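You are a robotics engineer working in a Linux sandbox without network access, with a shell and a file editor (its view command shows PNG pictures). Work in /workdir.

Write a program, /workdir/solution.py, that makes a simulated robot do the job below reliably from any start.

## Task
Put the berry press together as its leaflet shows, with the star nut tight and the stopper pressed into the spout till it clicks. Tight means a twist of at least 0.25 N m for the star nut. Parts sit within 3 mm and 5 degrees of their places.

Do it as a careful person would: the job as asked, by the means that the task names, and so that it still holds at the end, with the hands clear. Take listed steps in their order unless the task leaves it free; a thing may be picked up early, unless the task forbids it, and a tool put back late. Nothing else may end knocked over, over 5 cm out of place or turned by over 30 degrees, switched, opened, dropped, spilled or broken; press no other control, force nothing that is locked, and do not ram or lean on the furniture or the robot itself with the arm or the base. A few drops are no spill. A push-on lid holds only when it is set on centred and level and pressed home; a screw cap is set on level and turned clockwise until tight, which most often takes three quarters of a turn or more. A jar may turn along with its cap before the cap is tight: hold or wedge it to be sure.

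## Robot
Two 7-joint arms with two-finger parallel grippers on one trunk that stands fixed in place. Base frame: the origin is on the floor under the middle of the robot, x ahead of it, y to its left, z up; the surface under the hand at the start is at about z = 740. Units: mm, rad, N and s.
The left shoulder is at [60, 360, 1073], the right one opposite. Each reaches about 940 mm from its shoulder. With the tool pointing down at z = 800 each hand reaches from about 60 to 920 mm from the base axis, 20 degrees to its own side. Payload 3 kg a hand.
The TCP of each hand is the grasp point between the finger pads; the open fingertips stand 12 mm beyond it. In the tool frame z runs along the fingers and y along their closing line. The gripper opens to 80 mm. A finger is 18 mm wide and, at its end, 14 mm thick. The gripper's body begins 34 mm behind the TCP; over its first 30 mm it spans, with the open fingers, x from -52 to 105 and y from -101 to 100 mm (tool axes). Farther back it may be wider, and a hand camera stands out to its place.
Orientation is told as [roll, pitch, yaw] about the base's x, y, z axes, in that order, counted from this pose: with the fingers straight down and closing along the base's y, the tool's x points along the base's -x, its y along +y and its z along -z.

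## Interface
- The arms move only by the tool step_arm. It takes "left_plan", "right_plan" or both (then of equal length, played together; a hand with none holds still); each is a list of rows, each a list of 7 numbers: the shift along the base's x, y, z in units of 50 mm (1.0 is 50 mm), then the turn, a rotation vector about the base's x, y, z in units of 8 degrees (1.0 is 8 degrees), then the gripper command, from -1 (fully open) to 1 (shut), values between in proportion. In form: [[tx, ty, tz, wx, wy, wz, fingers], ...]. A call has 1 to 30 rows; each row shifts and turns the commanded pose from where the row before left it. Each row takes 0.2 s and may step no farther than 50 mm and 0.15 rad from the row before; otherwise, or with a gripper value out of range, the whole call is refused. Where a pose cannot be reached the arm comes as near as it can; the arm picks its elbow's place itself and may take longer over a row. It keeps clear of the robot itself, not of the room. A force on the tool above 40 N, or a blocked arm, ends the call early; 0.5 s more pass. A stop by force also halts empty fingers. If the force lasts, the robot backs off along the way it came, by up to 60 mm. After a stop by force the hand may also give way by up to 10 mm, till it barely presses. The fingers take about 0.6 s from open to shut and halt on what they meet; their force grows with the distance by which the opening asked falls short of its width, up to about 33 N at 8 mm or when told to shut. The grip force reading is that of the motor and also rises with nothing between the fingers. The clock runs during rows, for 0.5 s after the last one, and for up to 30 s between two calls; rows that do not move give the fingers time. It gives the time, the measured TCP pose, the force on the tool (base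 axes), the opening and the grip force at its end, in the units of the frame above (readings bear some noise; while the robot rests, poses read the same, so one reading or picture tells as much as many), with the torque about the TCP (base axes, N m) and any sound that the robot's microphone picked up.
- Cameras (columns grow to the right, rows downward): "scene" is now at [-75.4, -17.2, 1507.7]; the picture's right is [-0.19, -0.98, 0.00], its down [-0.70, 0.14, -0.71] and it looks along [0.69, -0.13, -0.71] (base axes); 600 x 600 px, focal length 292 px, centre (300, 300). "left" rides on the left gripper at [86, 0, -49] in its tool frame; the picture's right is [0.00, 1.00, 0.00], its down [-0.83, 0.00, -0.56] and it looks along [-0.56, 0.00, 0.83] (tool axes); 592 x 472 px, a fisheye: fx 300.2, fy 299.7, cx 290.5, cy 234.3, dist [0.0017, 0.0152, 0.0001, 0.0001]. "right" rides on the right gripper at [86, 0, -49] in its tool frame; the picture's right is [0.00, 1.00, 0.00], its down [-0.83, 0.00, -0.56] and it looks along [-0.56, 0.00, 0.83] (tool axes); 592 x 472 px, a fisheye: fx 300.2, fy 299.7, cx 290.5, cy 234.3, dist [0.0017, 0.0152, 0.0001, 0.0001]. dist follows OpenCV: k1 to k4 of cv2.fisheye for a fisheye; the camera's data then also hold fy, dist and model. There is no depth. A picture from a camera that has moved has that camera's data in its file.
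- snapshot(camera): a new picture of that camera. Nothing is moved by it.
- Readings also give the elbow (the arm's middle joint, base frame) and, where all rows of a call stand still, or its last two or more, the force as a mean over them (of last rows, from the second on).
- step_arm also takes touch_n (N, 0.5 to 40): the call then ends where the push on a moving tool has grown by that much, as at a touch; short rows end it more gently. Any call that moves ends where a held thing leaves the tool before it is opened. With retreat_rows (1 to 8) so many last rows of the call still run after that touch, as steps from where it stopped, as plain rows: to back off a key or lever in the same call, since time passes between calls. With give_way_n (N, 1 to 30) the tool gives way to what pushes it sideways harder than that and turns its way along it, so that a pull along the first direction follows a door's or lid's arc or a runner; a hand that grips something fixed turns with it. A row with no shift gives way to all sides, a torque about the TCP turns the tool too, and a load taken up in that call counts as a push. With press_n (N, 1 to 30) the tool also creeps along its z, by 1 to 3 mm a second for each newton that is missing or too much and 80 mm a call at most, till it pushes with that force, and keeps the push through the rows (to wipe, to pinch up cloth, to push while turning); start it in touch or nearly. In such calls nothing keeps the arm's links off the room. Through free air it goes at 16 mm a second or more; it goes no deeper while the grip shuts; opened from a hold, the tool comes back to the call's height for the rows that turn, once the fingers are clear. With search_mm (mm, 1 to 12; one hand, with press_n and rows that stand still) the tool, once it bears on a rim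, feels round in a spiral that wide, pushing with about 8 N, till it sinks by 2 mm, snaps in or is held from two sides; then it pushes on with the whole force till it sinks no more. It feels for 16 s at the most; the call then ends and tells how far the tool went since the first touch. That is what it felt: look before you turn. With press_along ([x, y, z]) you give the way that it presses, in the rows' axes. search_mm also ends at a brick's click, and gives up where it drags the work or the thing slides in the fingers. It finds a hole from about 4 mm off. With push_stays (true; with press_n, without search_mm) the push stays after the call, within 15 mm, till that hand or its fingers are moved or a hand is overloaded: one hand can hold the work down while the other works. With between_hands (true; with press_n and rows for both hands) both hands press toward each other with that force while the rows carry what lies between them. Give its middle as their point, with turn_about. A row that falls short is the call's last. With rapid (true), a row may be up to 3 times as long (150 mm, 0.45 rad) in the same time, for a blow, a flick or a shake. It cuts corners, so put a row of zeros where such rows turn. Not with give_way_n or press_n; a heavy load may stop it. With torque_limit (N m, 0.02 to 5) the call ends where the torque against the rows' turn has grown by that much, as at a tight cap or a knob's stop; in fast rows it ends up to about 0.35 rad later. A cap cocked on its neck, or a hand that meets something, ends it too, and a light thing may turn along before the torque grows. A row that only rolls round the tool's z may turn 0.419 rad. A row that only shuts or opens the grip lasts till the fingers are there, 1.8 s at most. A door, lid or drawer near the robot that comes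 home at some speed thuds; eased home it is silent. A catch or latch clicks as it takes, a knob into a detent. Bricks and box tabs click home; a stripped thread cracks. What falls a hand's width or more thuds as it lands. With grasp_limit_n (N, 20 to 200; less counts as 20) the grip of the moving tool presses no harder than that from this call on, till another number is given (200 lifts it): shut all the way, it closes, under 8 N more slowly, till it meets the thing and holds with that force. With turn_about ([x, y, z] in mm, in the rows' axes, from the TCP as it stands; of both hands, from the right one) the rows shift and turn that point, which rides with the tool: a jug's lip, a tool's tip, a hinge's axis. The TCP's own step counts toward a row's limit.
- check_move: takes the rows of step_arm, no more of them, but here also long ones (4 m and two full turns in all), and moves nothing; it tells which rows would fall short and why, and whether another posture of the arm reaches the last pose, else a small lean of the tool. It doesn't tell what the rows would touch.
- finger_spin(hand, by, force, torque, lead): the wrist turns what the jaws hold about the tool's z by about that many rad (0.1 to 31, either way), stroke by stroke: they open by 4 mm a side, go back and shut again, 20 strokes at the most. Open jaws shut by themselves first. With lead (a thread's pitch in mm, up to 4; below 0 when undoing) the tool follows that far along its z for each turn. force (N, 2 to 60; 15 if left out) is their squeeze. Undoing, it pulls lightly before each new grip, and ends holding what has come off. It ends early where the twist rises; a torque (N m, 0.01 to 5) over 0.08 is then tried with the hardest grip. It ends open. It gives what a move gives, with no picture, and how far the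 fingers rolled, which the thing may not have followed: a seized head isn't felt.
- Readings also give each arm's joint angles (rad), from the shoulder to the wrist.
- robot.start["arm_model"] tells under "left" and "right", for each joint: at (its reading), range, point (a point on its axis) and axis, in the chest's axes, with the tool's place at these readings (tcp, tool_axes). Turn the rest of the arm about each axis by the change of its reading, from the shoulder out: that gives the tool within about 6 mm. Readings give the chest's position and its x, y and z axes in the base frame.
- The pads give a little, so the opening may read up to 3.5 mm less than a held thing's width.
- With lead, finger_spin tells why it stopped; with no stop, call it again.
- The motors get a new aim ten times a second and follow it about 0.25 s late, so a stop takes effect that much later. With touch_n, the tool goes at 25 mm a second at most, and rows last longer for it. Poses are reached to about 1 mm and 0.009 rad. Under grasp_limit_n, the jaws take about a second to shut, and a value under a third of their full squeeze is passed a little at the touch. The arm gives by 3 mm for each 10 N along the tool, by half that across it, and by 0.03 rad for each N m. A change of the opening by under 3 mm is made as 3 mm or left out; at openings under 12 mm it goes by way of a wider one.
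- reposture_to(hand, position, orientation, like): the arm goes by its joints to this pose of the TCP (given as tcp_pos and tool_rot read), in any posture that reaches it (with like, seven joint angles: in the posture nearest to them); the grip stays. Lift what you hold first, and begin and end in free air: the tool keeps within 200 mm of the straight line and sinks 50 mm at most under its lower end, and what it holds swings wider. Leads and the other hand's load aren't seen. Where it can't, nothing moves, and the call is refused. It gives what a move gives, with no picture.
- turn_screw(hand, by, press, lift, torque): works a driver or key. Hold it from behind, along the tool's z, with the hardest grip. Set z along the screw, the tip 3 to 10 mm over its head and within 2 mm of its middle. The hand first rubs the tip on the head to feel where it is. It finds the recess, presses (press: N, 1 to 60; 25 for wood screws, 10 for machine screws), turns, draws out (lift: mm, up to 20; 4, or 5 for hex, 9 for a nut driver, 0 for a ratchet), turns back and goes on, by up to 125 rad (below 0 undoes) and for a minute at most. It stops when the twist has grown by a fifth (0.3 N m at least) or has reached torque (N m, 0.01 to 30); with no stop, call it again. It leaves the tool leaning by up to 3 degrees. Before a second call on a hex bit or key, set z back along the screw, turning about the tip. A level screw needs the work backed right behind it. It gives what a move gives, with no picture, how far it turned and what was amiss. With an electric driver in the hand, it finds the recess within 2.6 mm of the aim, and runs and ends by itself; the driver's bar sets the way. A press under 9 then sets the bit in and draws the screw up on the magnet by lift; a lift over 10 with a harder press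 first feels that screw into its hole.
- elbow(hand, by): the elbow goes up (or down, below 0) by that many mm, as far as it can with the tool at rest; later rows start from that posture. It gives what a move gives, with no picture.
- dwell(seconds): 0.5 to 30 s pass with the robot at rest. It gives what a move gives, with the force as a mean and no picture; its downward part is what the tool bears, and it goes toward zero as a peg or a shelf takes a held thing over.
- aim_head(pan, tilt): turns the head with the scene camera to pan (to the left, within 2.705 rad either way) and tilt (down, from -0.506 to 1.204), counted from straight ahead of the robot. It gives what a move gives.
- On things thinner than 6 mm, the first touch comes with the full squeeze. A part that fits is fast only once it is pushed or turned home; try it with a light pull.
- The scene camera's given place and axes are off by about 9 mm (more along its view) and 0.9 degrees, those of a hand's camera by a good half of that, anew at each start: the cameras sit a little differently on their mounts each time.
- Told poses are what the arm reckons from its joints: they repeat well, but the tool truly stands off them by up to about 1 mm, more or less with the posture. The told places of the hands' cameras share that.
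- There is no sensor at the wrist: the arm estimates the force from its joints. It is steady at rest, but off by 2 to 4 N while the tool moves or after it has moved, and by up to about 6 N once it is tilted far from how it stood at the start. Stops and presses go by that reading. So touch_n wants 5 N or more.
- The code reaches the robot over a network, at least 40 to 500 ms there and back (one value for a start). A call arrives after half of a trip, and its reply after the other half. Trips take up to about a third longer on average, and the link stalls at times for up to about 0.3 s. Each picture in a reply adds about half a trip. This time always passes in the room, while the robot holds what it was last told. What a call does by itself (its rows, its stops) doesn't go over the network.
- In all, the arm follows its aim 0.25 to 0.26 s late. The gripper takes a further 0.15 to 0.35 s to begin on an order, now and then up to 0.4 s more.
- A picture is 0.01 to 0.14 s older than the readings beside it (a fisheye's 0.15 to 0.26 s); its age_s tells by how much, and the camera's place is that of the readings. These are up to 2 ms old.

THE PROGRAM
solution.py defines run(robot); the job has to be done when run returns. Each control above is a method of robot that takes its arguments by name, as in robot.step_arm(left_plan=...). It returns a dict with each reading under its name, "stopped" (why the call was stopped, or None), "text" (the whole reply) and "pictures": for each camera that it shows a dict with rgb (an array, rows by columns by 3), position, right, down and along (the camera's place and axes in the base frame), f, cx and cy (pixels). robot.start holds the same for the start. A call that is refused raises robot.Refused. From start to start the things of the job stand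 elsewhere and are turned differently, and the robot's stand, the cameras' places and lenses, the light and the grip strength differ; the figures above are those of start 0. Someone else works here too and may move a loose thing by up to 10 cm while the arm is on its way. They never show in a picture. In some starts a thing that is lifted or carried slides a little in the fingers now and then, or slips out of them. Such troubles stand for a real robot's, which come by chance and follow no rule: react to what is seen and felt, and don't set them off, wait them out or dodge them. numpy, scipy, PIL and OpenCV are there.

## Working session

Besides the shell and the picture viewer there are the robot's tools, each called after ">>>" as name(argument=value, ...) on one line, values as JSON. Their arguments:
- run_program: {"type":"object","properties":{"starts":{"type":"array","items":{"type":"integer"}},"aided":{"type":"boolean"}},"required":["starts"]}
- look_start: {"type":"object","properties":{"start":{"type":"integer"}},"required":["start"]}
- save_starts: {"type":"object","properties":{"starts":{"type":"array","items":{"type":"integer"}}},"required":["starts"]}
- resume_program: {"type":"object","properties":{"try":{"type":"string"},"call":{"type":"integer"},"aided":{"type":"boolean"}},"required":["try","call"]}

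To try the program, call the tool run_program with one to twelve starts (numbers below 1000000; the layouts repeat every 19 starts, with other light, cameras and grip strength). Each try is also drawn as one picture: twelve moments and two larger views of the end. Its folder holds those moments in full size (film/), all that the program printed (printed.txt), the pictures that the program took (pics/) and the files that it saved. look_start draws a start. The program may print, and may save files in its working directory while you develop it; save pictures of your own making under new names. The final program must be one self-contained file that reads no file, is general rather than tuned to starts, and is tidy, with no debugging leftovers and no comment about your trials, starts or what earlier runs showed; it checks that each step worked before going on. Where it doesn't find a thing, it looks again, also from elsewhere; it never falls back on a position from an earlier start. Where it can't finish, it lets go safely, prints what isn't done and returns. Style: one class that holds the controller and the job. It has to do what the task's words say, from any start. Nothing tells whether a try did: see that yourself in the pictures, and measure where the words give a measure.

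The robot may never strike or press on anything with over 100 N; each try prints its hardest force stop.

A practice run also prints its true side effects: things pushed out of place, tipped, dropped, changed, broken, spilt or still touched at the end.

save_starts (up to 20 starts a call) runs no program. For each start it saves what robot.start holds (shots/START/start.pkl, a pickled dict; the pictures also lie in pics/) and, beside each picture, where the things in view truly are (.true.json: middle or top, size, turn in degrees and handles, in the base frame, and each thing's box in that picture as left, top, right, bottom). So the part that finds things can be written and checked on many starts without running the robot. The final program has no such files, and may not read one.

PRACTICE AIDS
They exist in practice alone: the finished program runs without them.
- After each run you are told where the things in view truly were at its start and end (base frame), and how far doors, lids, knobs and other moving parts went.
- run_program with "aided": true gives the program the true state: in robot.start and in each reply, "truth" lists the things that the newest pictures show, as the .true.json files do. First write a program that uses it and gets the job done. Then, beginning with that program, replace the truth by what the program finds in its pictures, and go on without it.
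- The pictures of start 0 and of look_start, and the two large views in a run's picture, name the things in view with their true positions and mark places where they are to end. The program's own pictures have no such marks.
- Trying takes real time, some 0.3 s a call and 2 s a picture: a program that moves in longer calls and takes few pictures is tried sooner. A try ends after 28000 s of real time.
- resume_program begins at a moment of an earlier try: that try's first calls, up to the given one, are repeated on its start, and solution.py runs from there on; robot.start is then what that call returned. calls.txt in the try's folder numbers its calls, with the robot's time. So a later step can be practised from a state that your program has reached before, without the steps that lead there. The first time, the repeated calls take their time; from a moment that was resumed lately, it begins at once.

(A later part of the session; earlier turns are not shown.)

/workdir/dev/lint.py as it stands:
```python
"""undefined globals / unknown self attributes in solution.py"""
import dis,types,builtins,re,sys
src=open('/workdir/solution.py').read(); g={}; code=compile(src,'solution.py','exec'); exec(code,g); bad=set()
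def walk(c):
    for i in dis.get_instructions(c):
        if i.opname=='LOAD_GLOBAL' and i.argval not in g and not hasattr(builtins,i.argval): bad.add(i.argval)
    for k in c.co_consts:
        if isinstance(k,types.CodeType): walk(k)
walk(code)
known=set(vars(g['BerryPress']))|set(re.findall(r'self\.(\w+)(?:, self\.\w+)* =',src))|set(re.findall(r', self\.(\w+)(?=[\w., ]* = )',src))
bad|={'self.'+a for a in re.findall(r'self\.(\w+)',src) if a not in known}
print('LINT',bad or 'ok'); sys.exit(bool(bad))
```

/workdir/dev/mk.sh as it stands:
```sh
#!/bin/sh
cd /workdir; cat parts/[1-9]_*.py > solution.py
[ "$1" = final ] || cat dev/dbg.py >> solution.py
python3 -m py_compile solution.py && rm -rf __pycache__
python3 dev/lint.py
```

```bash
cd /workdir; cat parts/4_vision.py
```

```text
    # ------------------------------------------------------------------ pictures

    def look(self, camera):
        """Takes a picture and prepares it for the search by colour and by edges."""
        self.send("dwell", seconds=0.5)
        picture = self.robot.snapshot(camera=camera)["pictures"][camera]
        told = np.eye(4)
        axes = np.transpose([picture["right"], picture["down"], picture["along"]])
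        told[:3, :3], told[:3, 3] = Rotation.from_matrix(axes).as_matrix(), picture["position"]
        image = cv2.GaussianBlur(np.asarray(picture["rgb"], np.float32), (0, 0), 0.6)
        view = SimpleNamespace(
            camera=camera, told=told, tool=told @ inv(CAMERA),
            focal=np.array([picture["f"], picture.get("fy", picture["f"])]),
            centre=np.array([picture["cx"], picture["cy"]]),
            fisheye=picture["dist"] if picture.get("model") == "fisheye" else None)
        if camera in HANDS:
            self.follow(camera, view.tool, 0.5)
        view.mask = self.open_pixels(view, image.shape[:2])
        table = self.table_colour(view, image)
        view.image = image * np.float32(150 / table.mean())
        logs = np.log((image + 4) / (table + 4)).astype(np.float32)
        view.colour = np.dstack([logs.mean(2), logs[..., 0] - logs[..., 1], logs[..., 2] - logs[..., 1]])
        across, down = (cv2.Sobel(view.image, -1, dx, 1 - dx) / 8 for dx in (1, 0))
        tensor = np.dstack([(across ** 2 - down ** 2).mean(2), (2 * across * down).mean(2)])
        strength = (across ** 2 + down ** 2).mean(2)
        view.grain = tensor * (view.mask / (strength + 12))[..., None]
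        return view

    def open_pixels(self, view, size):
        """The pixels that show the room, not the hand itself or the corners of the lens."""
        mask = np.zeros(size, np.float32)
        mask[3:-3, 3:-3] = 1
        if view.camera in HANDS:
            rows, columns = np.indices(size)
            mask[np.hypot(columns - view.centre[0], rows - view.centre[1]) > 315] = 0
            mask[rows > 432 - 0.0006 * (columns - view.centre[0]) ** 2] = 0
            for solid in placed(view.tool, fingers(self.width(view.camera))):
                hull = cv2.convexHull(self.project(view, skin([solid], 4)).astype(np.int32))
                cv2.fillConvexPoly(mask, hull, 0)
                cv2.polylines(mask, [hull], True, 0, 11)
        return mask

    def table_colour(self, view, image):
        """The colour of the bare table top near the camera, which stands for the light."""
        points = carry(self.bench, grid(range(-200, 200, 15), range(-500, 500, 15), 0).reshape(-1, 3))
        pixels = self.project(view, points)
        shown = sample(view.mask, pixels) > 0.9
        if shown.sum() > 100:
            nearest = np.argsort(norm(points[shown] - view.told[:3, 3], axis=1))[:900]
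            colours = sample(image, pixels[shown][nearest])
            self.light[view.camera] = np.median(colours[colours.sum(1) >= np.quantile(colours.sum(1), 0.3)], axis=0)
        return self.light[view.camera]

    def eye(self, view):
        return view.told @ self.mount[view.camera]

    def project(self, view, points):
        seen = carry(inv(self.eye(view)), points)
        if view.fisheye is None:
            scale = 1 / np.maximum(seen[..., 2], 1e-3)
        else:
            radius = np.hypot(seen[..., 0], seen[..., 1]) + 1e-9
            angle = np.arctan2(radius, seen[..., 2])
            scale = angle * np.polyval([*view.fisheye[::-1], 1], angle * angle) / radius
        return view.centre + view.focal * seen[..., :2] * scale[..., None]

    # ------------------------------------------------------------------ finding things

    def marks(self, view, solids, pose, others=()):
        """The edge marks of a thing that this view can show, in the thing's frame."""
        eye = carry(inv(pose), self.eye(view)[:3, 3])
        spacing = max(2.0, norm(eye - solids[0].pose[:3, 3]) / 70, max(solid.half.max() for solid in solids) / 25)
        if solids is SHAPES["base"]:
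            marks = np.concatenate([BASE_MARKS, outline(solids[:1], eye, 6)])
        else:
            marks = outline(solids, eye, spacing)
        marks = marks[sample(view.mask, self.project(view, carry(pose, marks[:, :3]))) > 0.9]
        return marks[~hidden([*solids, *placed(inv(pose), others)], eye, marks[:, :3])]

    def likeness(self, views, solids, pose, shifts=np.zeros((1, 3)), others=()):
        """How well the pictures' edges follow a thing's outline (0 to 1), for each shift of its pose."""
        total, count = np.zeros(len(shifts)), 10
        for view in views:
            marks = carry_marks(pose, self.marks(view, solids, pose, others))
            way = self.project(view, marks[:, :3] + marks[:, 3:6]) - self.project(view, marks[:, :3])
            double = 2 * np.arctan2(way[:, 1], way[:, 0])
            grain = sample(view.grain, self.project(view, marks[:, :3] + shifts[:, None]))
            total -= grain[..., 0] @ np.cos(double) + grain[..., 1] @ np.sin(double)
            count += len(marks)
        return total / count

    def scan(self, views, solids, poses, shifts, others=()):
        """The one of these poses, at any of these shifts, that the pictures' edges follow best."""
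        scores = np.array([self.likeness(views, solids, pose, shifts, others) for pose in poses])
        best, shift = np.unravel_index(scores.argmax(), scores.shape)
        return frame(shifts[shift]) @ poses[best]

    def match(self, view, solids, pose, reach, others=()):
        """Pairs each edge mark with the picture's edge beside it, up to reach pixels away."""
        marks = self.marks(view, solids, pose, others)
        pixels = self.project(view, carry(pose, marks[:, :3]))
        along = self.project(view, carry(pose, marks[:, :3] + 0.3 * marks[:, 3:6])) - pixels
        along /= norm(along, axis=1, keepdims=True) + 1e-9
        across = np.c_[-along[:, 1], along[:, 0]]
        steps = np.arange(-reach - 1.5, reach + 1.6, 0.5)
        strips = pixels[:, None] + steps[:, None] * across[:, None]
        profile = sum(sample(view.image, strips + side * along[:, None]) for side in (-1, 0, 1)) / 3
        rise, shade = profile[:, 2:] - profile[:, :-2], marks[:, 6:]
        slope = np.where(shade == 0, norm(rise, axis=2) / 3 ** 0.5, np.maximum(rise.mean(2) * shade, 0))
        before, peak, after = slope[:, :-2], slope[:, 1:-1], slope[:, 2:]
        merit = np.sqrt(peak) * (peak >= before) * (peak > after) * np.exp(-0.5 * (steps[2:-2] / reach) ** 2)
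        best = np.arange(len(marks)), merit.argmax(1)
        offset = steps[2:-2][best[1]] + (before - after)[best] / np.minimum(4 * (before - 2 * peak + after)[best], -1e-6)
        weight = np.clip((peak[best] - 1) / 4, 0, 1) * (merit[best] > 0)
        return SimpleNamespace(view=view, points=marks[:, :3], across=across, weight=weight,
                               pixels=pixels + np.where(weight > 0, offset, 0)[:, None] * across)

    def fit(self, views, solids, pose, spread, reaches=(4, 3, 2, 1.5), others=(), pivot=None, seeds=None):
        """Fits a pose to the pictures' edges.

        spread tells how far it may shift (mm) and turn (degrees) about the pivot. With seeds, the
        pose as each view sees it alone, the camera's mount is fitted too.
        """
        pivot, camera = pose if pivot is None else pivot, views[0].camera
        spread = np.array([*spread, 8, 8, 8, 1, 1, 1] if seeds else spread, float)
        spread *= np.resize([1, 1, 1, DEG, DEG, DEG], len(spread))
        free, state = np.flatnonzero(spread), np.zeros(len(spread))

        def pose_at(values):
            if seeds:
                self.mount[camera] = frame(values[6:9], values[9:])
            return pivot @ frame(values[:3], values[3:6]) @ inv(pivot) @ pose

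        def errors(values):
            moved = pose_at(values)
            return np.concatenate([((self.project(pair.view, carry(moved, pair.points)) - pair.pixels)
                                    * pair.across).sum(1) for pair in pairs])

        for turn, reach in enumerate(reaches):
            guesses = seeds if seeds and not turn else [pose_at(state)] * len(views)
            pairs = [self.match(view, solids, guess, reach, others) for view, guess in zip(views, guesses)]
            weight, error = np.concatenate([pair.weight for pair in pairs]), errors(state)
            slopes = np.transpose([(errors(state + 0.01 * spread * np.eye(len(state))[k]) - error) / 0.01 for k in free])
            change, trust = np.zeros(len(free)), weight
            for _ in range(8):
                change = -np.linalg.solve(slopes.T @ (slopes * trust[:, None]) + np.eye(len(free)),
                                          slopes.T @ (trust * error) + state[free] / spread[free])
                trust = weight / (1 + (3 * (error + slopes @ change) / reach) ** 2)
            state[free] += change * spread[free]
        return pose_at(state)

    def tint(self, view, name, points):
        """How much a picture shows a thing's colour at these points (0 to 1), and whether it shows them."""
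        (mean, spread), pixels = COLOURS[name], self.project(view, points)
        tint = np.exp(-0.5 * (((sample(view.colour, pixels) - mean) / spread) ** 2).sum(-1))
        return tint, sample(view.mask, pixels) > 0.9

    def tint_from_above(self, views, name, points):
        total, count = np.zeros(points.shape[:-1]), 1e-3
        for view in views:
            (tint, shown), ray = self.tint(view, name, points), self.eye(view)[:3, 3] - points
            weight = shown * (ray[..., 2] / norm(ray, axis=-1)) ** 4
            total, count = total + weight * tint, count + weight
        return total / count

    def spots(self, views, name, solids, centre, reach, count=4, barred=()):
        """Places round centre where the colours look most like the thing seen from above."""
        step = 3.0
        points = carry(frame(centre), grid(*(np.arange(-span, span + 1, step) for span in reach), 0))
        top = max(solids, key=lambda solid: solid.half[0])
        height, radius = top.pose[2, 3] + top.half[2], top.half[0]
        span = step * np.arange(-((radius + 14) // step), (radius + 14) // step + 1)
        out = norm(grid(span, span, 0), axis=-1)
        face, beside = (out < radius - 1) & (out >= (top.bore or 0)), (out > radius + 5) & (out < radius + 14)
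        if (top.bore or 0) > 20:
            beside |= out < top.bore - 8
        score = cv2.filter2D(self.tint_from_above(views, name, points + height * UP), -1, face / face.sum() - beside / beside.sum())
        score[clearance(barred, points + 2 * UP) < 0.7 * radius] = 0
        found = []
        while len(found) < count and score.max() > 0.1:
            best = np.unravel_index(score.argmax(), score.shape)
            found.append((points[best], score[best]))
            score[norm(points - points[best], axis=-1) < 1.5 * radius] = 0
        return found

    def evidence(self, views, thing, points):
        """How much the pictures say that a thing fills these points (0 to 1), known things left out."""
        tints, shown = np.transpose([self.tint(view, thing.name, points) for view in views], (1, 0, 2))
        votes = np.where(shown, np.minimum(3 * tints, 1), 0.45)
        likely = np.flatnonzero((votes > 0.5).sum(0) >= min(2, len(views) / 4))
        others, names = self.obstacles(thing), (thing.name, "leaflet", "pumpkin", *LOOKALIKES.get(thing.name, ()))
        alike = self.obstacles(thing, *(other for other in self.things if other.name not in names))
        votes, near = votes[:, likely], points[likely]
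        for view, vote in zip(views, votes):
            eye = self.eye(view)[:3, 3]
            vote[hidden(others, eye, near) | hidden(alike, eye, 3 * near - 2 * eye, 1.5)] = 0.45
        found = np.zeros(len(points))
        found[likely] = votes.mean(0) ** 2 * (clearance(others, near, 5) > -1)
        return found

    def guesses(self, views, thing, centre, reach):
        """Poses, in any attitude, in which a thing best fills the space that shows its colour."""
        solids, step = SHAPES[thing.name], max(3, max(reach) // 90)
        space = lattice(step, *reach, 100) + (*centre[:2], TABLE + 99)
        field = self.evidence(views, thing, space)
        size = 2 * (np.array([*reach, 100]) // step) + 1
        around = lattice(1.5, 84, 84, 108)
        depth = clearance(solids, around)
        body, shell = (self.dice.choice(around[chosen], 100) for chosen in (depth < 0, (depth > 3) & (depth < 7)))
        middle = body.mean(0)
        points, weights = np.r_[body, shell] - middle, np.repeat([0.01, -0.005], 100)

        def score(turns, places):
            cells = np.rint((points @ turns.as_matrix().transpose(0, 2, 1) + places[:, None] - space[0]) / step).astype(int)
            inside = ((cells >= 0) & (cells < size)).all(-1)
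            return (field[np.ravel_multi_index(cells.T, size, mode="clip").T] * inside) @ weights

        if not field.any():
            return []
        turns = Rotation.random(12000, self.dice)
        places = self.dice.choice(space, 12000, p=field ** 3 / (field ** 3).sum()) - turns.apply(self.dice.choice(points[:100], 12000))
        best = np.argsort(-score(turns, places))[:150]
        for spread in np.geomspace(1, 0.12, 24):
            shake = spread * self.dice.normal(size=(150, 20, 6)) * (np.arange(20) > 0)[:, None]
            turns = Rotation.from_rotvec(0.25 * shake[..., 3:].reshape(-1, 3)) * turns[np.repeat(best, 20)]
            places = places[np.repeat(best, 20)] + 6 * shake[..., :3].reshape(-1, 3)
            scores = score(turns, places)
            best = 20 * np.arange(150) + scores.reshape(150, 20).argmax(1)
        found = []
        for k in sorted(best, key=lambda k: -scores[k]):
            pose = frame(places[k], turns[k].as_rotvec()) @ frame(-middle)
            known = [other for other, _ in found]
            known += [reverse(thing.name, other) for other in known if thing.name in REVERSIBLE]
            if scores[k] > 0.1 and all(apart(pose, other) > 15 or pose[:3, 2] @ other[:3, 2] < 0.87 for other in known):
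                found.append((pose, scores[k]))
        unmoved = score(Rotation.from_matrix([thing.pose[:3, :3]]), carry(thing.pose, [middle]))[0]
        return found[:12] + [(thing.pose, unmoved)] * bool(unmoved > 0.1)
```

```bash
cd /workdir; cat parts/5_survey.py; cat runs/035_start16/printed.txt; ls runs/035_start16 runs/035_start16/film; ls runs/035_start16/pics | tail -8
```

```text
    def find_standing(self, views, thing, centre, reach):
        """Looks for a round part that stands at the centre's height. Notes its pose if it is there."""
        best = 0.14
        for spot, tint in self.spots(views, thing.name, SHAPES[thing.name], centre, reach, 3, self.obstacles(thing)):
            near = sorted(views, key=lambda view: norm(view.told[:3, 3] - spot))[:2]
            pose, likeness = self.refine(near, thing, frame(spot), max(0.8, norm(near[0].told[:3, 3] - spot) / 280))
            if likeness > 0.35 and likeness * tint > best:
                best, thing.pose, thing.lost = likeness * tint, pose, False

    def refine(self, views, thing, pose, step):
        """Seeks a part within 14 mm of a pose, in steps so long. Returns its pose and the likeness there."""
        solids, others = SHAPES[thing.name], self.obstacles(thing)
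        poses = all_round(pose, 8)[:8] if thing.name == "nut" else [pose]
        spread = (3, 3, 0.3, 1.5, 1.5) if tilt_of(pose) > 0.001 else (3, 3, 0, 0, 0)
        pose = self.scan(views, solids, poses, lattice(step, 14, 14), others)
        pivot = frame(middle_of(thing.name, pose)[:3, 3])
        pose = self.fit(views, solids, pose, (*spread, 3 * (thing.name in ANGULAR)), (3, 2, 1.5), others, pivot)
        return pose, self.likeness(views, solids, pose, others=others)[0]

    def find_tumbled(self, views, thing, centre):
        """Looks for a part that may lie or lean anyhow. Notes its pose if it is there."""
        name, solids, others, best = thing.name, SHAPES[thing.name], self.obstacles(thing), 0.0
        for pose, tint in self.guesses(views, thing, centre, (170, 170)):
            poses = all_round(pose, 12)[:{"stave": 15, "nut": 5}.get(name, 1)]
            pose = self.scan(views, solids, poses, lattice(1.5, 3, 3, 6), others)
            spread = (3, 3, 3, 6, 6, 8 * (len(poses) > 1))
            for reach, steps in ((0, (4, 3, 3)), (20, (3, 2, 1.5))):
                pose = self.scan(views, solids, [pose], lattice(1, z=reach) @ pose[:3, :3].T, others)
                pose = self.fit(views, solids, pose, spread, steps, others, middle_of(name, pose))
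            likeness = self.likeness(views, solids, pose, others=others)[0]
            if likeness > 0.37 and likeness * tint ** 0.5 > best and carry(pose, skin(solids, 4))[:, 2].min() > TABLE - 3:
                best, thing.pose, thing.lost = likeness * tint ** 0.5, pose, False
        if name in REVERSIBLE and thing.pose[2, 2] < 0:
            thing.pose = reverse(name, thing.pose)
        for floor in (TABLE, TABLE + BLOCK_TOP * (name == "washer")):
            if tilt_of(thing.pose) < 4 * DEG and abs(thing.pose[2, 3] - floor) < 2.5:
                thing.pose = upright(*middle_of(name, thing.pose)[:2, 3], floor, yaw_of(thing.pose))

    # ------------------------------------------------------------------ getting to know the table

    def add(self, name, pose, lost=False, slot=None):
        self.things.append(SimpleNamespace(name=name, pose=pose, lost=lost, slot=slot, seat=None))
        return self.things[-1]

    def named(self, name):
        return [thing for thing in self.things if thing.name == name]

    def loose(self):
        return [thing for thing in self.things if thing.name in GRIPS and thing.seat is None]

    def free_seats(self, name):
        return [seat for seat in SEATS[name] if not any(thing.seat is seat for thing in self.things)]

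    def spot_base(self, view, reach):
        spots = self.spots([view], "base", [tube(99, 0, (0, 36))], self.bench[:3, 3], reach, 1)
        if not spots or spots[0][1] < 0.25:
            raise RuntimeError("the base of the press is not in sight")
        return spots[0][0]

    def see_base(self, views, poses):
        """The pose of the empty base as a camera sees it that is not yet calibrated, sought round these poses."""
        pose = self.scan(views, SHAPES["base"], poses, lattice(2, 30, 30))
        return self.fit(views, SHAPES["base"], pose, (10, 10, 10, 1, 1, 3))

    def table_views(self, hand):
        """Two pictures that cover this hand's half of the table."""
        return [self.view_of(hand, carry(self.bench, (x, 270 * SIDES[hand], 0)), 434, pitch=-15 * DEG) for x in (-45, 195)]

    def whole_table(self, z=0.0):
        return carry(self.bench, (95, 0, z)), (345, 630)

    def calibrate(self, hand, views):
        """Fits the base's pose and the camera's mount to pictures of the base from several sides."""
        spot = self.spot_base(views[0], (190, 190))
        rough = self.see_base(views, [upright(*spot, yaw * DEG) for yaw in range(-12, 13, 2)])
        self.bench = upright(*rough[:2, 3], TABLE, yaw_of(rough))
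        middle = self.bench[:3, 3] + 40 * UP
        views = views + [self.view_of(hand, middle, 290, SIDES[hand] * yaw * DEG) for yaw in (55, -120, 0)]
        self.travel(hand, tool_at(middle + (-95, 0, 95)))
        views.append(self.look(hand))
        seeds = [self.see_base([view], [raised(self.bench, z) for z in range(-12, 13, 4)]) for view in views]
        pose = self.fit(views, SHAPES["base"], self.bench, (30, 30, 0, 0, 0, 5), (2, 5, 4, 3, 2, 1.5, 1.5), seeds=seeds)
        if np.median([self.likeness([view], SHAPES["base"], pose) for view in views]) < 0.55:
            raise RuntimeError("the pictures of the base do not agree")
        self.base[hand] = self.bench = self.named("base")[0].pose = pose

    def survey(self):
        """Finds the base, calibrates both hands on it and finds everything else on the table."""
        for hand in HANDS:
            self.move(hand, at_least(self.aim[hand], 1080))
            self.park(hand)
        if self.doubt:
            self.send("aim_head", pan=self.dice.uniform(-0.4, 0.4), tilt=0.8)
        self.things, self.base, views = [], {}, []
        self.mount = {camera: np.eye(4) for camera in self.mount}
        self.bench = frame(self.spot_base(self.look("scene"), (400, 500)))
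        base = self.add("base", self.bench)
        for hand in HANDS:
            views += self.table_views(hand)
            self.calibrate(hand, views[-2:])
        self.find_furniture(views)
        for name in ("hoop", "disc", "plunger", "nut", "spacer", "spacer", "washer", "stopper"):
            self.find_standing(views, self.add(name, self.bench, lost=True), *self.whole_table(BLOCK_TOP * (name == "washer")))
        self.see_block(views)
        base.seat = SEATS["base"][0]
        for thing in self.loose():
            if thing.lost:
                raise RuntimeError(f"the {thing.name} is not in sight")

    def find_furniture(self, views):
        """Finds the leaflet, the pumpkin and the rack with its staves."""
        poses = [self.bench @ upright(225, 0, 0, yaw * DEG) for yaw in range(-10, 11, 2)]
        leaflet = self.scan(views, SHAPES["leaflet"], poses, lattice(3, 45, 135), self.obstacles())
        self.add("leaflet", self.fit(views, SHAPES["leaflet"], leaflet, (5, 5, 0, 0, 0, 2)))
        for spot, _ in self.spots(views, "pumpkin", SHAPES["pumpkin"], *self.whole_table(), 1, self.obstacles()):
            self.add("pumpkin", frame(spot))
        for spot, _ in self.spots(views, "stave", [tube(80, 0, (0, 70))], *self.whole_table(), 1, self.obstacles()):
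            self.add("rack", frame(spot))
            for slot in SLOTS:
                self.add("stave", frame(spot) @ slot, slot=slot)
            if self.find_rack(views, 90, 42):
                return
        raise RuntimeError("the rack of staves is not in sight")

    def find_rack(self, views, turn, reach):
        """Seeks the rack up to turn degrees and reach mm from its last pose."""
        rack = self.named("rack")[0]
        near = sorted(views, key=lambda view: apart(view.told, rack.pose))[:2]
        tops = [box((-6, 6), (-11, 11), (99, 100), thing.slot) for thing in self.things if thing.slot is not None]
        poses = [rack.pose @ upright(yaw=yaw * DEG) for yaw in range(-turn, turn, 4)]
        return self.see_rack(near, self.scan(near, SHAPES["rack"] + tops, poses, lattice(3, reach, reach)))

    def see_rack(self, views, pose):
        """Refines the pose of the rack and the staves in it. Tells whether they are there."""
        rack, staves = self.named("rack")[0], [thing for thing in self.things if thing.slot is not None]
        solids = SHAPES["rack"] + [solid for stave in staves for solid in placed(stave.slot, SHAPES["stave"])]
        others = self.obstacles(rack, *staves)
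        pose = self.scan(views, solids, [pose], lattice(1, 4, 4), others)
        pose = self.fit(views, solids, pose, (3, 3, 0, 0, 0, 3), (3, 2, 1.5), others)
        if self.likeness(views, solids, pose, others=others)[0] < 0.3:
            return False
        rack.pose = pose
        for stave in staves:
            stave.pose = pose @ stave.slot
        return True

    def see_block(self, views):
        """Finds how the block under the washer is turned."""
        washer = self.named("washer")[0]
        if not washer.lost and abs(washer.pose[2, 3] - TABLE - BLOCK_TOP) < 0.01:
            self.things = [thing for thing in self.things if thing.name != "block"]
            poses = all_round(upright(*washer.pose[:2, 3], TABLE), 4)[:45]
            self.add("block", self.scan(views, SHAPES["block"], poses, lattice(1, 2, 2), self.obstacles()))

    def look_over(self, place):
        """Checks the loose things round a place, and looks there for those that have got away."""
        views, rack = self.views_round(place), self.named("rack")[0]
        if len(views) < 2:
            return
        if norm((rack.pose[:3, 3] - place)[:2]) < 220 and not self.see_rack(views, rack.pose):
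            self.find_rack(views, 32, 105)
        for thing in self.loose():
            if not thing.lost and norm((thing.pose[:3, 3] - place)[:2]) < 150:
                pose, likeness = self.refine(views, thing, thing.pose, 2)
                if likeness < 0.3 or apart(pose, thing.pose) > 5:
                    thing.lost, thing.slot = True, None
        for thing in self.loose():
            if thing.lost:
                self.find_tumbled(views, thing, place)
                if thing.name == "washer":
                    self.see_block(views)
                if not thing.lost:
                    self.note_seat(thing)

    def note_seat(self, thing):
        """Notes a part that has fallen into its seat, if it needs no more than that. The hoop is centred later."""
        for seat in self.free_seats(thing.name) if thing.name not in ("nut", "stopper") else ():
            if is_at(thing.name, thing.pose, self.bench @ seat, 9 if thing.name == "hoop" else 3.5):
                thing.seat = seat

    def search_table(self, thing):
        """Looks for a part wherever its colour shows, and after repeated failure all over the table."""
        views = [view for hand in HANDS for view in self.table_views(hand)]
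        if thing.name != "stave":
            self.find_standing(views, thing, *self.whole_table())
        if not thing.lost:
            self.look_over(thing.pose[:3, 3])
        places = [pose[:3, 3] for pose, _ in self.guesses(views, thing, *self.whole_table())]
        if self.doubt > 2:
            places += list(carry(self.bench, grid((-110, 170), (-450, -150, 150, 450), 0).reshape(-1, 3)))
        while places and thing.lost:
            self.look_over(places[0])
            places = [place for place in places if norm((place - places[0])[:2]) > 100]
Trouble: test drop of the stave at [542.  43. 849.].
Trouble: test drop of the hoop at [ 602. -136.  942.].
Trouble: test drop of the plunger at [ 568. -199.  873.].
Trouble: test drop of the spacer at [566. -20. 946.].
Trouble: test drop of the washer at [559.  -9. 936.].
Trouble: no hand can get at the washer.
Trouble: no hand can get at the washer.
Trouble: no hand can get at the washer.
Trouble: no hand can get at the washer.
Trouble: no hand can get at the washer.
Trouble: no hand can get at the washer.
Trouble: no hand can get at the washer.
Not done: washer, nut, stopper.
runs/035_start16:
calls.txt
film
film.png
log.pkl
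pics
printed.txt
solution.py
trace.pkl

runs/035_start16/film:
00_0s.png
01_46s.png
02_89s.png
03_166s.png
04_267s.png
05_378s.png
06_582s.png
07_761s.png
08_943s.png
09_1165s.png
10_1392s.png
11_1661s.png
867_left.json
867_left.png
871_left.json
871_left.png
875_left.json
875_left.png
879_left.json
879_left.png
```

View /workdir/runs/035_start16/pics/879_left.png

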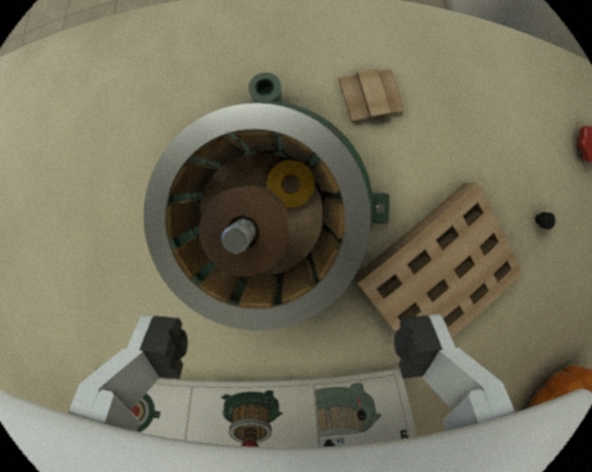

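```bash
cd /workdir; dev/mk.sh final; cp solution.py bak/final_v2c.py; cd dev; timeout 500 python3 smoke.py 034_start42 4; cd ..; tail -5 solution.py; wc solution.py; grep -n "open(\|pickle\|truth\|import " solution.py
```

```text
LINT ok
The press is put together.
530 531 []
        print("Not done: " + ", ".join(self.undone()) + "." if self.undone() else "The press is put together.")


def run(robot):
    BerryPress(robot).assemble()
 1402  8795 73435 solution.py
6:from functools import cache, partial
7:from itertools import product
8:from types import SimpleNamespace
10:import cv2
11:import numpy as np
12:from scipy.spatial.transform import Rotation
```

>>> run_program(starts=[50,51,52,53,54,55,56,57,58,59], aided=false)

```text
start 50: the program ran to its end; ended at 1132 s after 550 calls; force stops 0; side effects: none; picture: runs/036_start50/film.png
truly, at the start (base frame, mm): oak stave middle [560.0, 424.0, 796.0], turned -102.0 degrees; oak stave middle [552.0, 385.0, 796.0], turned -102.0 degrees; oak stave middle [544.0, 346.0, 796.0], turned -102.0 degrees; oak stave middle [536.0, 307.0, 796.0], turned -102.0 degrees; oak stave middle [601.0, 416.0, 796.0], turned -102.0 degrees; oak stave middle [593.0, 377.0, 796.0], turned -102.0 degrees; oak stave middle [585.0, 338.0, 796.0], turned -102.0 degrees; oak stave middle [577.0, 298.0, 796.0], turned -102.0 degrees; oak stave middle [642.0, 408.0, 796.0], turned -102.0 degrees; oak stave middle [634.0, 368.0, 796.0], turned -102.0 degrees; oak stave middle [626.0, 329.0, 796.0], turned -102.0 degrees; oak stave middle [618.0, 290.0, 796.0], turned -102.0 degrees; drain disc middle [391.0, -76.0, 750.0], turned -65.0 degrees; beech plunger middle [362.0, -223.0, 766.0], turned 3.0 degrees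; basket hoop middle [600.0, -130.0, 749.0], turned -175.0 degrees; walnut spacer middle [455.0, -340.0, 751.0], turned 178.0 degrees
truly, at the end (base frame, mm): oak stave middle [562.0, 120.0, 812.0], turned 120.0 degrees; oak stave middle [458.0, 120.0, 812.0], turned -120.0 degrees; oak stave middle [540.0, 38.0, 812.0], turned -150.0 degrees; oak stave middle [480.0, 38.0, 812.0], turned -30.0 degrees; oak stave middle [570.0, 90.0, 812.0], turned 90.0 degrees; oak stave middle [450.0, 90.0, 812.0], turned -90.0 degrees; oak stave middle [510.0, 30.0, 812.0], turned -180.0 degrees; oak stave middle [540.0, 142.0, 812.0], turned 150.0 degrees; oak stave middle [480.0, 142.0, 812.0], turned -150.0 degrees; oak stave middle [562.0, 60.0, 812.0], turned 60.0 degrees; oak stave middle [458.0, 60.0, 812.0], turned -60.0 degrees; drain disc middle [510.0, 90.0, 790.0], turned -62.0 degrees; beech plunger middle [510.0, 91.0, 827.0], turned 31.0 degrees; basket hoop middle [510.0, 90.0, 856.0], turned -177.0 degrees; walnut spacer middle [509.0, 90.0, 886.0], turned -138.0 degrees; walnut spacer middle [510.0, 90.0, 864.0], turned -77.0 degrees
The press is put together.

start 51: the program ran to its end; ended at 1282 s after 567 calls; force stops 0; side effects: none; picture: runs/036_start51/film.png
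truly, at the start (base frame, mm): oak stave middle [479.0, 253.0, 796.0], turned -61.0 degrees; oak stave middle [498.0, 218.0, 796.0], turned -61.0 degrees; oak stave middle [517.0, 183.0, 796.0], turned -61.0 degrees; oak stave middle [537.0, 148.0, 796.0], turned -61.0 degrees; oak stave middle [516.0, 273.0, 796.0], turned -61.0 degrees; oak stave middle [535.0, 238.0, 796.0], turned -61.0 degrees; oak stave middle [554.0, 203.0, 796.0], turned -61.0 degrees; oak stave middle [573.0, 168.0, 796.0], turned -61.0 degrees; oak stave middle [552.0, 293.0, 796.0], turned -61.0 degrees; oak stave middle [572.0, 258.0, 796.0], turned -61.0 degrees; oak stave middle [591.0, 223.0, 796.0], turned -61.0 degrees; oak stave middle [610.0, 188.0, 796.0], turned -61.0 degrees; drain disc middle [381.0, -220.0, 750.0], turned -15.0 degrees; beech plunger middle [277.0, -437.0, 766.0], turned 178.0 degrees; basket hoop middle [565.0, -218.0, 749.0], turned -88.0 degrees; walnut spacer middle [409.0, -356.0, 751.0], turned 43.0 degrees
truly, at the end (base frame, mm): oak stave middle [520.0, -10.0, 812.0], turned 90.0 degrees; oak stave middle [490.0, -61.0, 812.0], turned 30.0 degrees; oak stave middle [460.0, -70.0, 812.0], turned 180.0 degrees; oak stave middle [430.0, -62.0, 812.0], turned -30.0 degrees; oak stave middle [512.0, 20.0, 812.0], turned 120.0 degrees; oak stave middle [408.0, 20.0, 812.0], turned -120.0 degrees; oak stave middle [400.0, -10.0, 812.0], turned -90.0 degrees; oak stave middle [408.0, -40.0, 812.0], turned -61.0 degrees; oak stave middle [490.0, 42.0, 812.0], turned 150.0 degrees; oak stave middle [430.0, 42.0, 812.0], turned -150.0 degrees; oak stave middle [512.0, -41.0, 812.0], turned 60.0 degrees; drain disc middle [460.0, -10.0, 790.0], turned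 15.0 degrees; beech plunger middle [460.0, -10.0, 827.0], turned -121.0 degrees; basket hoop middle [460.0, -11.0, 856.0], turned -59.0 degrees; walnut spacer middle [460.0, -11.0, 864.0], turned 88.0 degrees; walnut spacer middle [460.0, -10.0, 886.0], turned -174.0 degrees
The press is put together.

start 52: the program ran to its end; ended at 987 s after 557 calls; force stops 0; side effects: none; picture: runs/036_start52/film.png
truly, at the start (base frame, mm): oak stave middle [625.0, 296.0, 796.0], turned -128.0 degrees; oak stave middle [600.0, 265.0, 796.0], turned -128.0 degrees; oak stave middle [576.0, 233.0, 796.0], turned -128.0 degrees; oak stave middle [551.0, 202.0, 796.0], turned -128.0 degrees; oak stave middle [658.0, 270.0, 796.0], turned -128.0 degrees; oak stave middle [634.0, 239.0, 796.0], turned -128.0 degrees; oak stave middle [609.0, 207.0, 796.0], turned -128.0 degrees; oak stave middle [584.0, 176.0, 796.0], turned -128.0 degrees; oak stave middle [691.0, 245.0, 796.0], turned -128.0 degrees; oak stave middle [667.0, 213.0, 796.0], turned -128.0 degrees; oak stave middle [642.0, 182.0, 796.0], turned -128.0 degrees; oak stave middle [617.0, 150.0, 796.0], turned -128.0 degrees; drain disc middle [493.0, -240.0, 750.0], turned -72.0 degrees; beech plunger middle [454.0, -396.0, 766.0], turned -147.0 degrees; basket hoop middle [662.0, -245.0, 749.0], turned -12.0 degrees; walnut spacer middle [691.0, -104.0, 751.0], turned 21.0 degrees
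truly, at the end (base frame, mm): oak stave middle [612.0, 20.0, 812.0], turned 120.0 degrees; oak stave middle [500.0, -10.0, 812.0], turned -90.0 degrees; oak stave middle [508.0, -40.0, 812.0], turned -60.0 degrees; oak stave middle [590.0, 42.0, 812.0], turned 150.0 degrees; oak stave middle [508.0, 20.0, 812.0], turned -120.0 degrees; oak stave middle [612.0, -40.0, 812.0], turned 60.0 degrees; oak stave middle [530.0, -62.0, 812.0], turned -30.0 degrees; oak stave middle [530.0, 42.0, 812.0], turned -150.0 degrees; oak stave middle [620.0, -10.0, 812.0], turned 90.0 degrees; oak stave middle [590.0, -62.0, 812.0], turned 30.0 degrees; oak stave middle [560.0, -71.0, 812.0], turned 180.0 degrees; drain disc middle [560.0, -10.0, 790.0], turned -54.0 degrees; beech plunger middle [561.0, -10.0, 827.0], turned -105.0 degrees; basket hoop middle [560.0, -10.0, 856.0], turned 16.0 degrees; walnut spacer middle [560.0, -10.0, 864.0], turned -70.0 degrees; walnut spacer middle [560.0, -10.0, 886.0], turned -77.0 degrees
The press is put together.

start 53: the program ran to its end; ended at 1156 s after 578 calls; force stops 0; side effects: none; picture: runs/036_start53/film.png
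truly, at the start (base frame, mm): oak stave middle [597.0, 261.0, 796.0], turned -66.0 degrees; oak stave middle [613.0, 225.0, 796.0], turned -66.0 degrees; oak stave middle [630.0, 188.0, 796.0], turned -66.0 degrees; oak stave middle [646.0, 152.0, 796.0], turned -66.0 degrees; oak stave middle [635.0, 278.0, 796.0], turned -66.0 degrees; oak stave middle [651.0, 242.0, 796.0], turned -66.0 degrees; oak stave middle [668.0, 205.0, 796.0], turned -66.0 degrees; oak stave middle [684.0, 169.0, 796.0], turned -66.0 degrees; oak stave middle [673.0, 296.0, 796.0], turned -66.0 degrees; oak stave middle [690.0, 259.0, 796.0], turned -66.0 degrees; oak stave middle [706.0, 223.0, 796.0], turned -66.0 degrees; oak stave middle [723.0, 186.0, 796.0], turned -66.0 degrees; drain disc middle [382.0, -135.0, 750.0], turned -37.0 degrees; beech plunger middle [501.0, -454.0, 766.0], turned -18.0 degrees; basket hoop middle [625.0, -217.0, 749.0], turned -79.0 degrees; walnut spacer middle [491.0, -154.0, 751.0], turned -87.0 degrees
truly, at the end (base frame, mm): oak stave middle [620.0, -10.0, 812.0], turned 90.0 degrees; oak stave middle [590.0, -62.0, 812.0], turned 29.0 degrees; oak stave middle [560.0, -70.0, 812.0], turned -180.0 degrees; oak stave middle [530.0, -62.0, 812.0], turned -30.0 degrees; oak stave middle [612.0, 20.0, 812.0], turned 120.0 degrees; oak stave middle [508.0, 20.0, 812.0], turned -120.0 degrees; oak stave middle [500.0, -10.0, 812.0], turned -90.0 degrees; oak stave middle [508.0, -41.0, 812.0], turned -61.0 degrees; oak stave middle [590.0, 42.0, 812.0], turned 150.0 degrees; oak stave middle [530.0, 42.0, 812.0], turned -151.0 degrees; oak stave middle [612.0, -40.0, 812.0], turned 60.0 degrees; drain disc middle [560.0, -10.0, 790.0], turned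 -51.0 degrees; beech plunger middle [559.0, -10.0, 827.0], turned 29.0 degrees; basket hoop middle [560.0, -10.0, 856.0], turned -81.0 degrees; walnut spacer middle [561.0, -10.0, 864.0], turned -87.0 degrees; walnut spacer middle [561.0, -10.0, 886.0], turned 33.0 degrees
The press is put together.

start 54: the program ran to its end; ended at 946 s after 538 calls; force stops 0; side effects: none; picture: runs/036_start54/film.png
truly, at the start (base frame, mm): oak stave middle [562.0, 208.0, 796.0], turned -51.0 degrees; oak stave middle [587.0, 177.0, 796.0], turned -51.0 degrees; oak stave middle [613.0, 146.0, 796.0], turned -51.0 degrees; oak stave middle [638.0, 115.0, 796.0], turned -51.0 degrees; oak stave middle [595.0, 234.0, 796.0], turned -51.0 degrees; oak stave middle [620.0, 203.0, 796.0], turned -51.0 degrees; oak stave middle [645.0, 172.0, 796.0], turned -51.0 degrees; oak stave middle [670.0, 141.0, 796.0], turned -51.0 degrees; oak stave middle [627.0, 261.0, 796.0], turned -51.0 degrees; oak stave middle [653.0, 230.0, 796.0], turned -51.0 degrees; oak stave middle [678.0, 199.0, 796.0], turned -51.0 degrees; oak stave middle [703.0, 168.0, 796.0], turned -51.0 degrees; drain disc middle [431.0, -202.0, 750.0], turned 31.0 degrees; beech plunger middle [580.0, -446.0, 766.0], turned -89.0 degrees; basket hoop middle [632.0, -231.0, 749.0], turned -66.0 degrees; walnut spacer middle [770.0, -340.0, 751.0], turned -93.0 degrees
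truly, at the end (base frame, mm): oak stave middle [612.0, -40.0, 812.0], turned 60.0 degrees; oak stave middle [590.0, -62.0, 812.0], turned 30.0 degrees; oak stave middle [560.0, -70.0, 812.0], turned 180.0 degrees; oak stave middle [530.0, -62.0, 812.0], turned -30.0 degrees; oak stave middle [612.0, 20.0, 812.0], turned 120.0 degrees; oak stave middle [508.0, 19.0, 812.0], turned -121.0 degrees; oak stave middle [500.0, -10.0, 812.0], turned -90.0 degrees; oak stave middle [508.0, -40.0, 812.0], turned -60.0 degrees; oak stave middle [590.0, 42.0, 812.0], turned 149.0 degrees; oak stave middle [560.0, 50.0, 812.0], turned 180.0 degrees; oak stave middle [530.0, 42.0, 812.0], turned -150.0 degrees; oak stave middle [620.0, -10.0, 812.0], turned 90.0 degrees; drain disc middle [560.0, -10.0, 790.0], turned 45.0 degrees; beech plunger middle [560.0, -10.0, 827.0], turned -43.0 degrees; basket hoop middle [560.0, -11.0, 856.0], turned -52.0 degrees; walnut spacer middle [559.0, -10.0, 886.0], turned -63.0 degrees
The press is put together.

start 55: the program ran to its end; ended at 936 s after 543 calls; force stops 0; side effects: none; picture: runs/036_start55/film.png
truly, at the start (base frame, mm): oak stave middle [619.0, 403.0, 796.0], turned -106.0 degrees; oak stave middle [608.0, 364.0, 796.0], turned -106.0 degrees; oak stave middle [596.0, 326.0, 796.0], turned -106.0 degrees; oak stave middle [585.0, 288.0, 796.0], turned -106.0 degrees; oak stave middle [659.0, 391.0, 796.0], turned -106.0 degrees; oak stave middle [648.0, 353.0, 796.0], turned -106.0 degrees; oak stave middle [637.0, 314.0, 796.0], turned -106.0 degrees; oak stave middle [626.0, 276.0, 796.0], turned -106.0 degrees; oak stave middle [699.0, 379.0, 796.0], turned -106.0 degrees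; oak stave middle [688.0, 341.0, 796.0], turned -106.0 degrees; oak stave middle [677.0, 302.0, 796.0], turned -106.0 degrees; oak stave middle [666.0, 264.0, 796.0], turned -106.0 degrees; drain disc middle [429.0, -57.0, 750.0], turned -55.0 degrees; beech plunger middle [439.0, -334.0, 766.0], turned 122.0 degrees; basket hoop middle [609.0, -174.0, 749.0], turned -97.0 degrees; walnut spacer middle [685.0, -320.0, 751.0], turned 12.0 degrees
truly, at the end (base frame, mm): oak stave middle [620.0, 90.0, 812.0], turned 90.0 degrees; oak stave middle [500.0, 90.0, 812.0], turned -90.0 degrees; oak stave middle [560.0, 30.0, 812.0], turned -180.0 degrees; oak stave middle [612.0, 120.0, 812.0], turned 120.0 degrees; oak stave middle [508.0, 120.0, 812.0], turned -120.0 degrees; oak stave middle [590.0, 38.0, 812.0], turned -150.0 degrees; oak stave middle [530.0, 38.0, 812.0], turned -30.0 degrees; oak stave middle [590.0, 142.0, 812.0], turned 150.0 degrees; oak stave middle [530.0, 142.0, 812.0], turned -150.0 degrees; oak stave middle [612.0, 60.0, 812.0], turned 60.0 degrees; oak stave middle [508.0, 60.0, 812.0], turned -60.0 degrees; drain disc middle [560.0, 90.0, 790.0], turned -42.0 degrees; beech plunger middle [560.0, 91.0, 827.0], turned 152.0 degrees; basket hoop middle [560.0, 89.0, 856.0], turned -114.0 degrees; walnut spacer middle [559.0, 89.0, 886.0], turned 57.0 degrees; walnut spacer middle [560.0, 90.0, 864.0], turned -120.0 degrees
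The press is put together.

start 56: the program ran to its end; ended at 936 s after 574 calls; force stops 0; side effects: none; picture: runs/036_start56/film.png
truly, at the start (base frame, mm): oak stave middle [677.0, 468.0, 796.0], turned -103.0 degrees; oak stave middle [669.0, 429.0, 796.0], turned -103.0 degrees; oak stave middle [660.0, 390.0, 796.0], turned -103.0 degrees; oak stave middle [651.0, 351.0, 796.0], turned -103.0 degrees; oak stave middle [718.0, 459.0, 796.0], turned -103.0 degrees; oak stave middle [710.0, 420.0, 796.0], turned -103.0 degrees; oak stave middle [701.0, 381.0, 796.0], turned -103.0 degrees; oak stave middle [692.0, 342.0, 796.0], turned -103.0 degrees; oak stave middle [759.0, 450.0, 796.0], turned -103.0 degrees; oak stave middle [751.0, 411.0, 796.0], turned -103.0 degrees; oak stave middle [742.0, 372.0, 796.0], turned -103.0 degrees; oak stave middle [733.0, 333.0, 796.0], turned -103.0 degrees; drain disc middle [487.0, -53.0, 750.0], turned -161.0 degrees; beech plunger middle [517.0, -271.0, 766.0], turned 33.0 degrees; basket hoop middle [721.0, -54.0, 749.0], turned -128.0 degrees; walnut spacer middle [925.0, -174.0, 751.0], turned -29.0 degrees
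truly, at the end (base frame, mm): oak stave middle [662.0, 170.0, 812.0], turned 120.0 degrees; oak stave middle [558.0, 170.0, 812.0], turned -120.0 degrees; oak stave middle [640.0, 88.0, 812.0], turned -150.0 degrees; oak stave middle [580.0, 88.0, 812.0], turned -30.0 degrees; oak stave middle [610.0, 200.0, 812.0], turned 180.0 degrees; oak stave middle [670.0, 140.0, 812.0], turned 90.0 degrees; oak stave middle [550.0, 140.0, 812.0], turned -90.0 degrees; oak stave middle [610.0, 80.0, 812.0], turned 180.0 degrees; oak stave middle [640.0, 192.0, 812.0], turned 150.0 degrees; oak stave middle [580.0, 192.0, 812.0], turned -150.0 degrees; oak stave middle [662.0, 110.0, 812.0], turned 60.0 degrees; oak stave middle [558.0, 110.0, 812.0], turned -59.0 degrees; drain disc middle [610.0, 140.0, 790.0], turned -161.0 degrees; beech plunger middle [610.0, 139.0, 827.0], turned 61.0 degrees; basket hoop middle [611.0, 140.0, 856.0], turned -114.0 degrees; walnut spacer middle [611.0, 140.0, 886.0], turned -89.0 degrees
The press is put together.

start 57: the program ran to its end; ended at 1444 s after 931 calls; force stops 0; side effects: none; picture: runs/036_start57/film.png
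truly, at the start (base frame, mm): oak stave middle [639.0, 258.0, 796.0], turned -98.0 degrees; oak stave middle [633.0, 219.0, 796.0], turned -98.0 degrees; oak stave middle [627.0, 179.0, 796.0], turned -98.0 degrees; oak stave middle [622.0, 140.0, 796.0], turned -98.0 degrees; oak stave middle [681.0, 252.0, 796.0], turned -98.0 degrees; oak stave middle [675.0, 213.0, 796.0], turned -98.0 degrees; oak stave middle [669.0, 173.0, 796.0], turned -98.0 degrees; oak stave middle [663.0, 133.0, 796.0], turned -98.0 degrees; oak stave middle [722.0, 246.0, 796.0], turned -98.0 degrees; oak stave middle [716.0, 207.0, 796.0], turned -98.0 degrees; oak stave middle [710.0, 167.0, 796.0], turned -98.0 degrees; oak stave middle [705.0, 127.0, 796.0], turned -98.0 degrees; drain disc middle [462.0, -237.0, 750.0], turned 135.0 degrees; beech plunger middle [441.0, -451.0, 766.0], turned 154.0 degrees; basket hoop middle [663.0, -254.0, 749.0], turned 119.0 degrees; walnut spacer middle [665.0, -433.0, 751.0], turned -83.0 degrees
truly, at the end (base frame, mm): oak stave middle [612.0, -30.0, 812.0], turned 120.0 degrees; oak stave middle [508.0, -31.0, 812.0], turned -120.0 degrees; oak stave middle [590.0, -112.0, 812.0], turned 30.0 degrees; oak stave middle [530.0, -113.0, 812.0], turned -30.0 degrees; oak stave middle [560.0, 0.0, 812.0], turned 179.0 degrees; oak stave middle [620.0, -60.0, 812.0], turned 89.0 degrees; oak stave middle [500.0, -60.0, 812.0], turned -90.0 degrees; oak stave middle [560.0, -120.0, 812.0], turned -179.0 degrees; oak stave middle [590.0, -8.0, 812.0], turned 150.0 degrees; oak stave middle [530.0, -8.0, 812.0], turned -150.0 degrees; oak stave middle [612.0, -90.0, 812.0], turned 60.0 degrees; oak stave middle [508.0, -91.0, 812.0],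 turned -60.0 degrees; drain disc middle [560.0, -60.0, 790.0], turned 148.0 degrees; beech plunger middle [560.0, -60.0, 827.0], turned -162.0 degrees; basket hoop middle [560.0, -60.0, 856.0], turned 178.0 degrees; walnut spacer middle [560.0, -59.0, 864.0], turned -39.0 degrees
Trouble: the spacer slipped out of the fingers.
Trouble: the stopper is not in the spout.
Trouble: the stopper is not where it was.
Trouble: the stopper slipped out of the fingers.
Trouble: the stopper is not where it was.
Trouble: the stopper is not in the spout.
The press is put together.

start 58: the program ran to its end; ended at 964 s after 547 calls; force stops 0; side effects: none; picture: runs/036_start58/film.png
truly, at the start (base frame, mm): oak stave middle [633.0, 443.0, 796.0], turned -88.0 degrees; oak stave middle [634.0, 403.0, 796.0], turned -88.0 degrees; oak stave middle [636.0, 363.0, 796.0], turned -88.0 degrees; oak stave middle [638.0, 323.0, 796.0], turned -88.0 degrees; oak stave middle [675.0, 444.0, 796.0], turned -88.0 degrees; oak stave middle [676.0, 404.0, 796.0], turned -88.0 degrees; oak stave middle [678.0, 364.0, 796.0], turned -88.0 degrees; oak stave middle [680.0, 324.0, 796.0], turned -88.0 degrees; oak stave middle [717.0, 446.0, 796.0], turned -88.0 degrees; oak stave middle [718.0, 406.0, 796.0], turned -88.0 degrees; oak stave middle [720.0, 366.0, 796.0], turned -88.0 degrees; oak stave middle [722.0, 326.0, 796.0], turned -88.0 degrees; drain disc middle [490.0, -250.0, 750.0], turned 38.0 degrees; beech plunger middle [699.0, -322.0, 766.0], turned -19.0 degrees; basket hoop middle [666.0, -80.0, 749.0], turned -85.0 degrees; walnut spacer middle [432.0, 29.0, 751.0], turned -150.0 degrees
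truly, at the end (base frame, mm): oak stave middle [662.0, 170.0, 812.0], turned 120.0 degrees; oak stave middle [558.0, 170.0, 812.0], turned -120.0 degrees; oak stave middle [640.0, 88.0, 812.0], turned -150.0 degrees; oak stave middle [610.0, 80.0, 812.0], turned 180.0 degrees; oak stave middle [610.0, 200.0, 812.0], turned -179.0 degrees; oak stave middle [670.0, 140.0, 812.0], turned 90.0 degrees; oak stave middle [550.0, 140.0, 812.0], turned -90.0 degrees; oak stave middle [580.0, 88.0, 812.0], turned -30.0 degrees; oak stave middle [640.0, 192.0, 812.0], turned 150.0 degrees; oak stave middle [580.0, 192.0, 812.0], turned -149.0 degrees; oak stave middle [662.0, 110.0, 812.0], turned 60.0 degrees; oak stave middle [558.0, 110.0, 812.0], turned -60.0 degrees; drain disc middle [610.0, 140.0, 790.0], turned 68.0 degrees; beech plunger middle [610.0, 140.0, 827.0], turned 12.0 degrees; basket hoop middle [610.0, 140.0, 856.0], turned -87.0 degrees; walnut spacer middle [610.0, 140.0, 864.0], turned -120.0 degrees
The press is put together.

start 59: the program ran to its end; ended at 1084 s after 649 calls; force stops 0; side effects: none; picture: runs/036_start59/film.png
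truly, at the start (base frame, mm): oak stave middle [496.0, 408.0, 796.0], turned -78.0 degrees; oak stave middle [504.0, 369.0, 796.0], turned -78.0 degrees; oak stave middle [512.0, 330.0, 796.0], turned -78.0 degrees; oak stave middle [521.0, 291.0, 796.0], turned -78.0 degrees; oak stave middle [537.0, 417.0, 796.0], turned -78.0 degrees; oak stave middle [545.0, 378.0, 796.0], turned -78.0 degrees; oak stave middle [554.0, 339.0, 796.0], turned -78.0 degrees; oak stave middle [562.0, 299.0, 796.0], turned -78.0 degrees; oak stave middle [578.0, 426.0, 796.0], turned -78.0 degrees; oak stave middle [586.0, 386.0, 796.0], turned -78.0 degrees; oak stave middle [595.0, 347.0, 796.0], turned -78.0 degrees; oak stave middle [603.0, 308.0, 796.0], turned -78.0 degrees; drain disc middle [597.0, -101.0, 750.0], turned -104.0 degrees; beech plunger middle [366.0, -174.0, 766.0], turned -50.0 degrees; basket hoop middle [547.0, -284.0, 749.0], turned -178.0 degrees; walnut spacer middle [627.0, 0.0, 751.0], turned -87.0 degrees
truly, at the end (base frame, mm): oak stave middle [480.0, 142.0, 812.0], turned -150.0 degrees; oak stave middle [570.0, 90.0, 812.0], turned 90.0 degrees; oak stave middle [458.0, 60.0, 812.0], turned -60.0 degrees; oak stave middle [510.0, 31.0, 812.0], turned 180.0 degrees; oak stave middle [540.0, 142.0, 812.0], turned 150.0 degrees; oak stave middle [458.0, 120.0, 812.0], turned -120.0 degrees; oak stave middle [562.0, 60.0, 812.0], turned 60.0 degrees; oak stave middle [480.0, 38.0, 812.0], turned -30.0 degrees; oak stave middle [562.0, 120.0, 812.0], turned 120.0 degrees; oak stave middle [450.0, 90.0, 812.0], turned -90.0 degrees; oak stave middle [540.0, 38.0, 812.0], turned -150.0 degrees; drain disc middle [510.0, 91.0, 790.0], turned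 -74.0 degrees; beech plunger middle [510.0, 90.0, 827.0], turned -20.0 degrees; basket hoop middle [510.0, 90.0, 856.0], turned -179.0 degrees; walnut spacer middle [510.0, 90.0, 864.0], turned -147.0 degrees; walnut spacer middle [511.0, 89.0, 886.0], turned -35.0 degrees
Trouble: the plunger slipped out of the fingers.
The press is put together.
```

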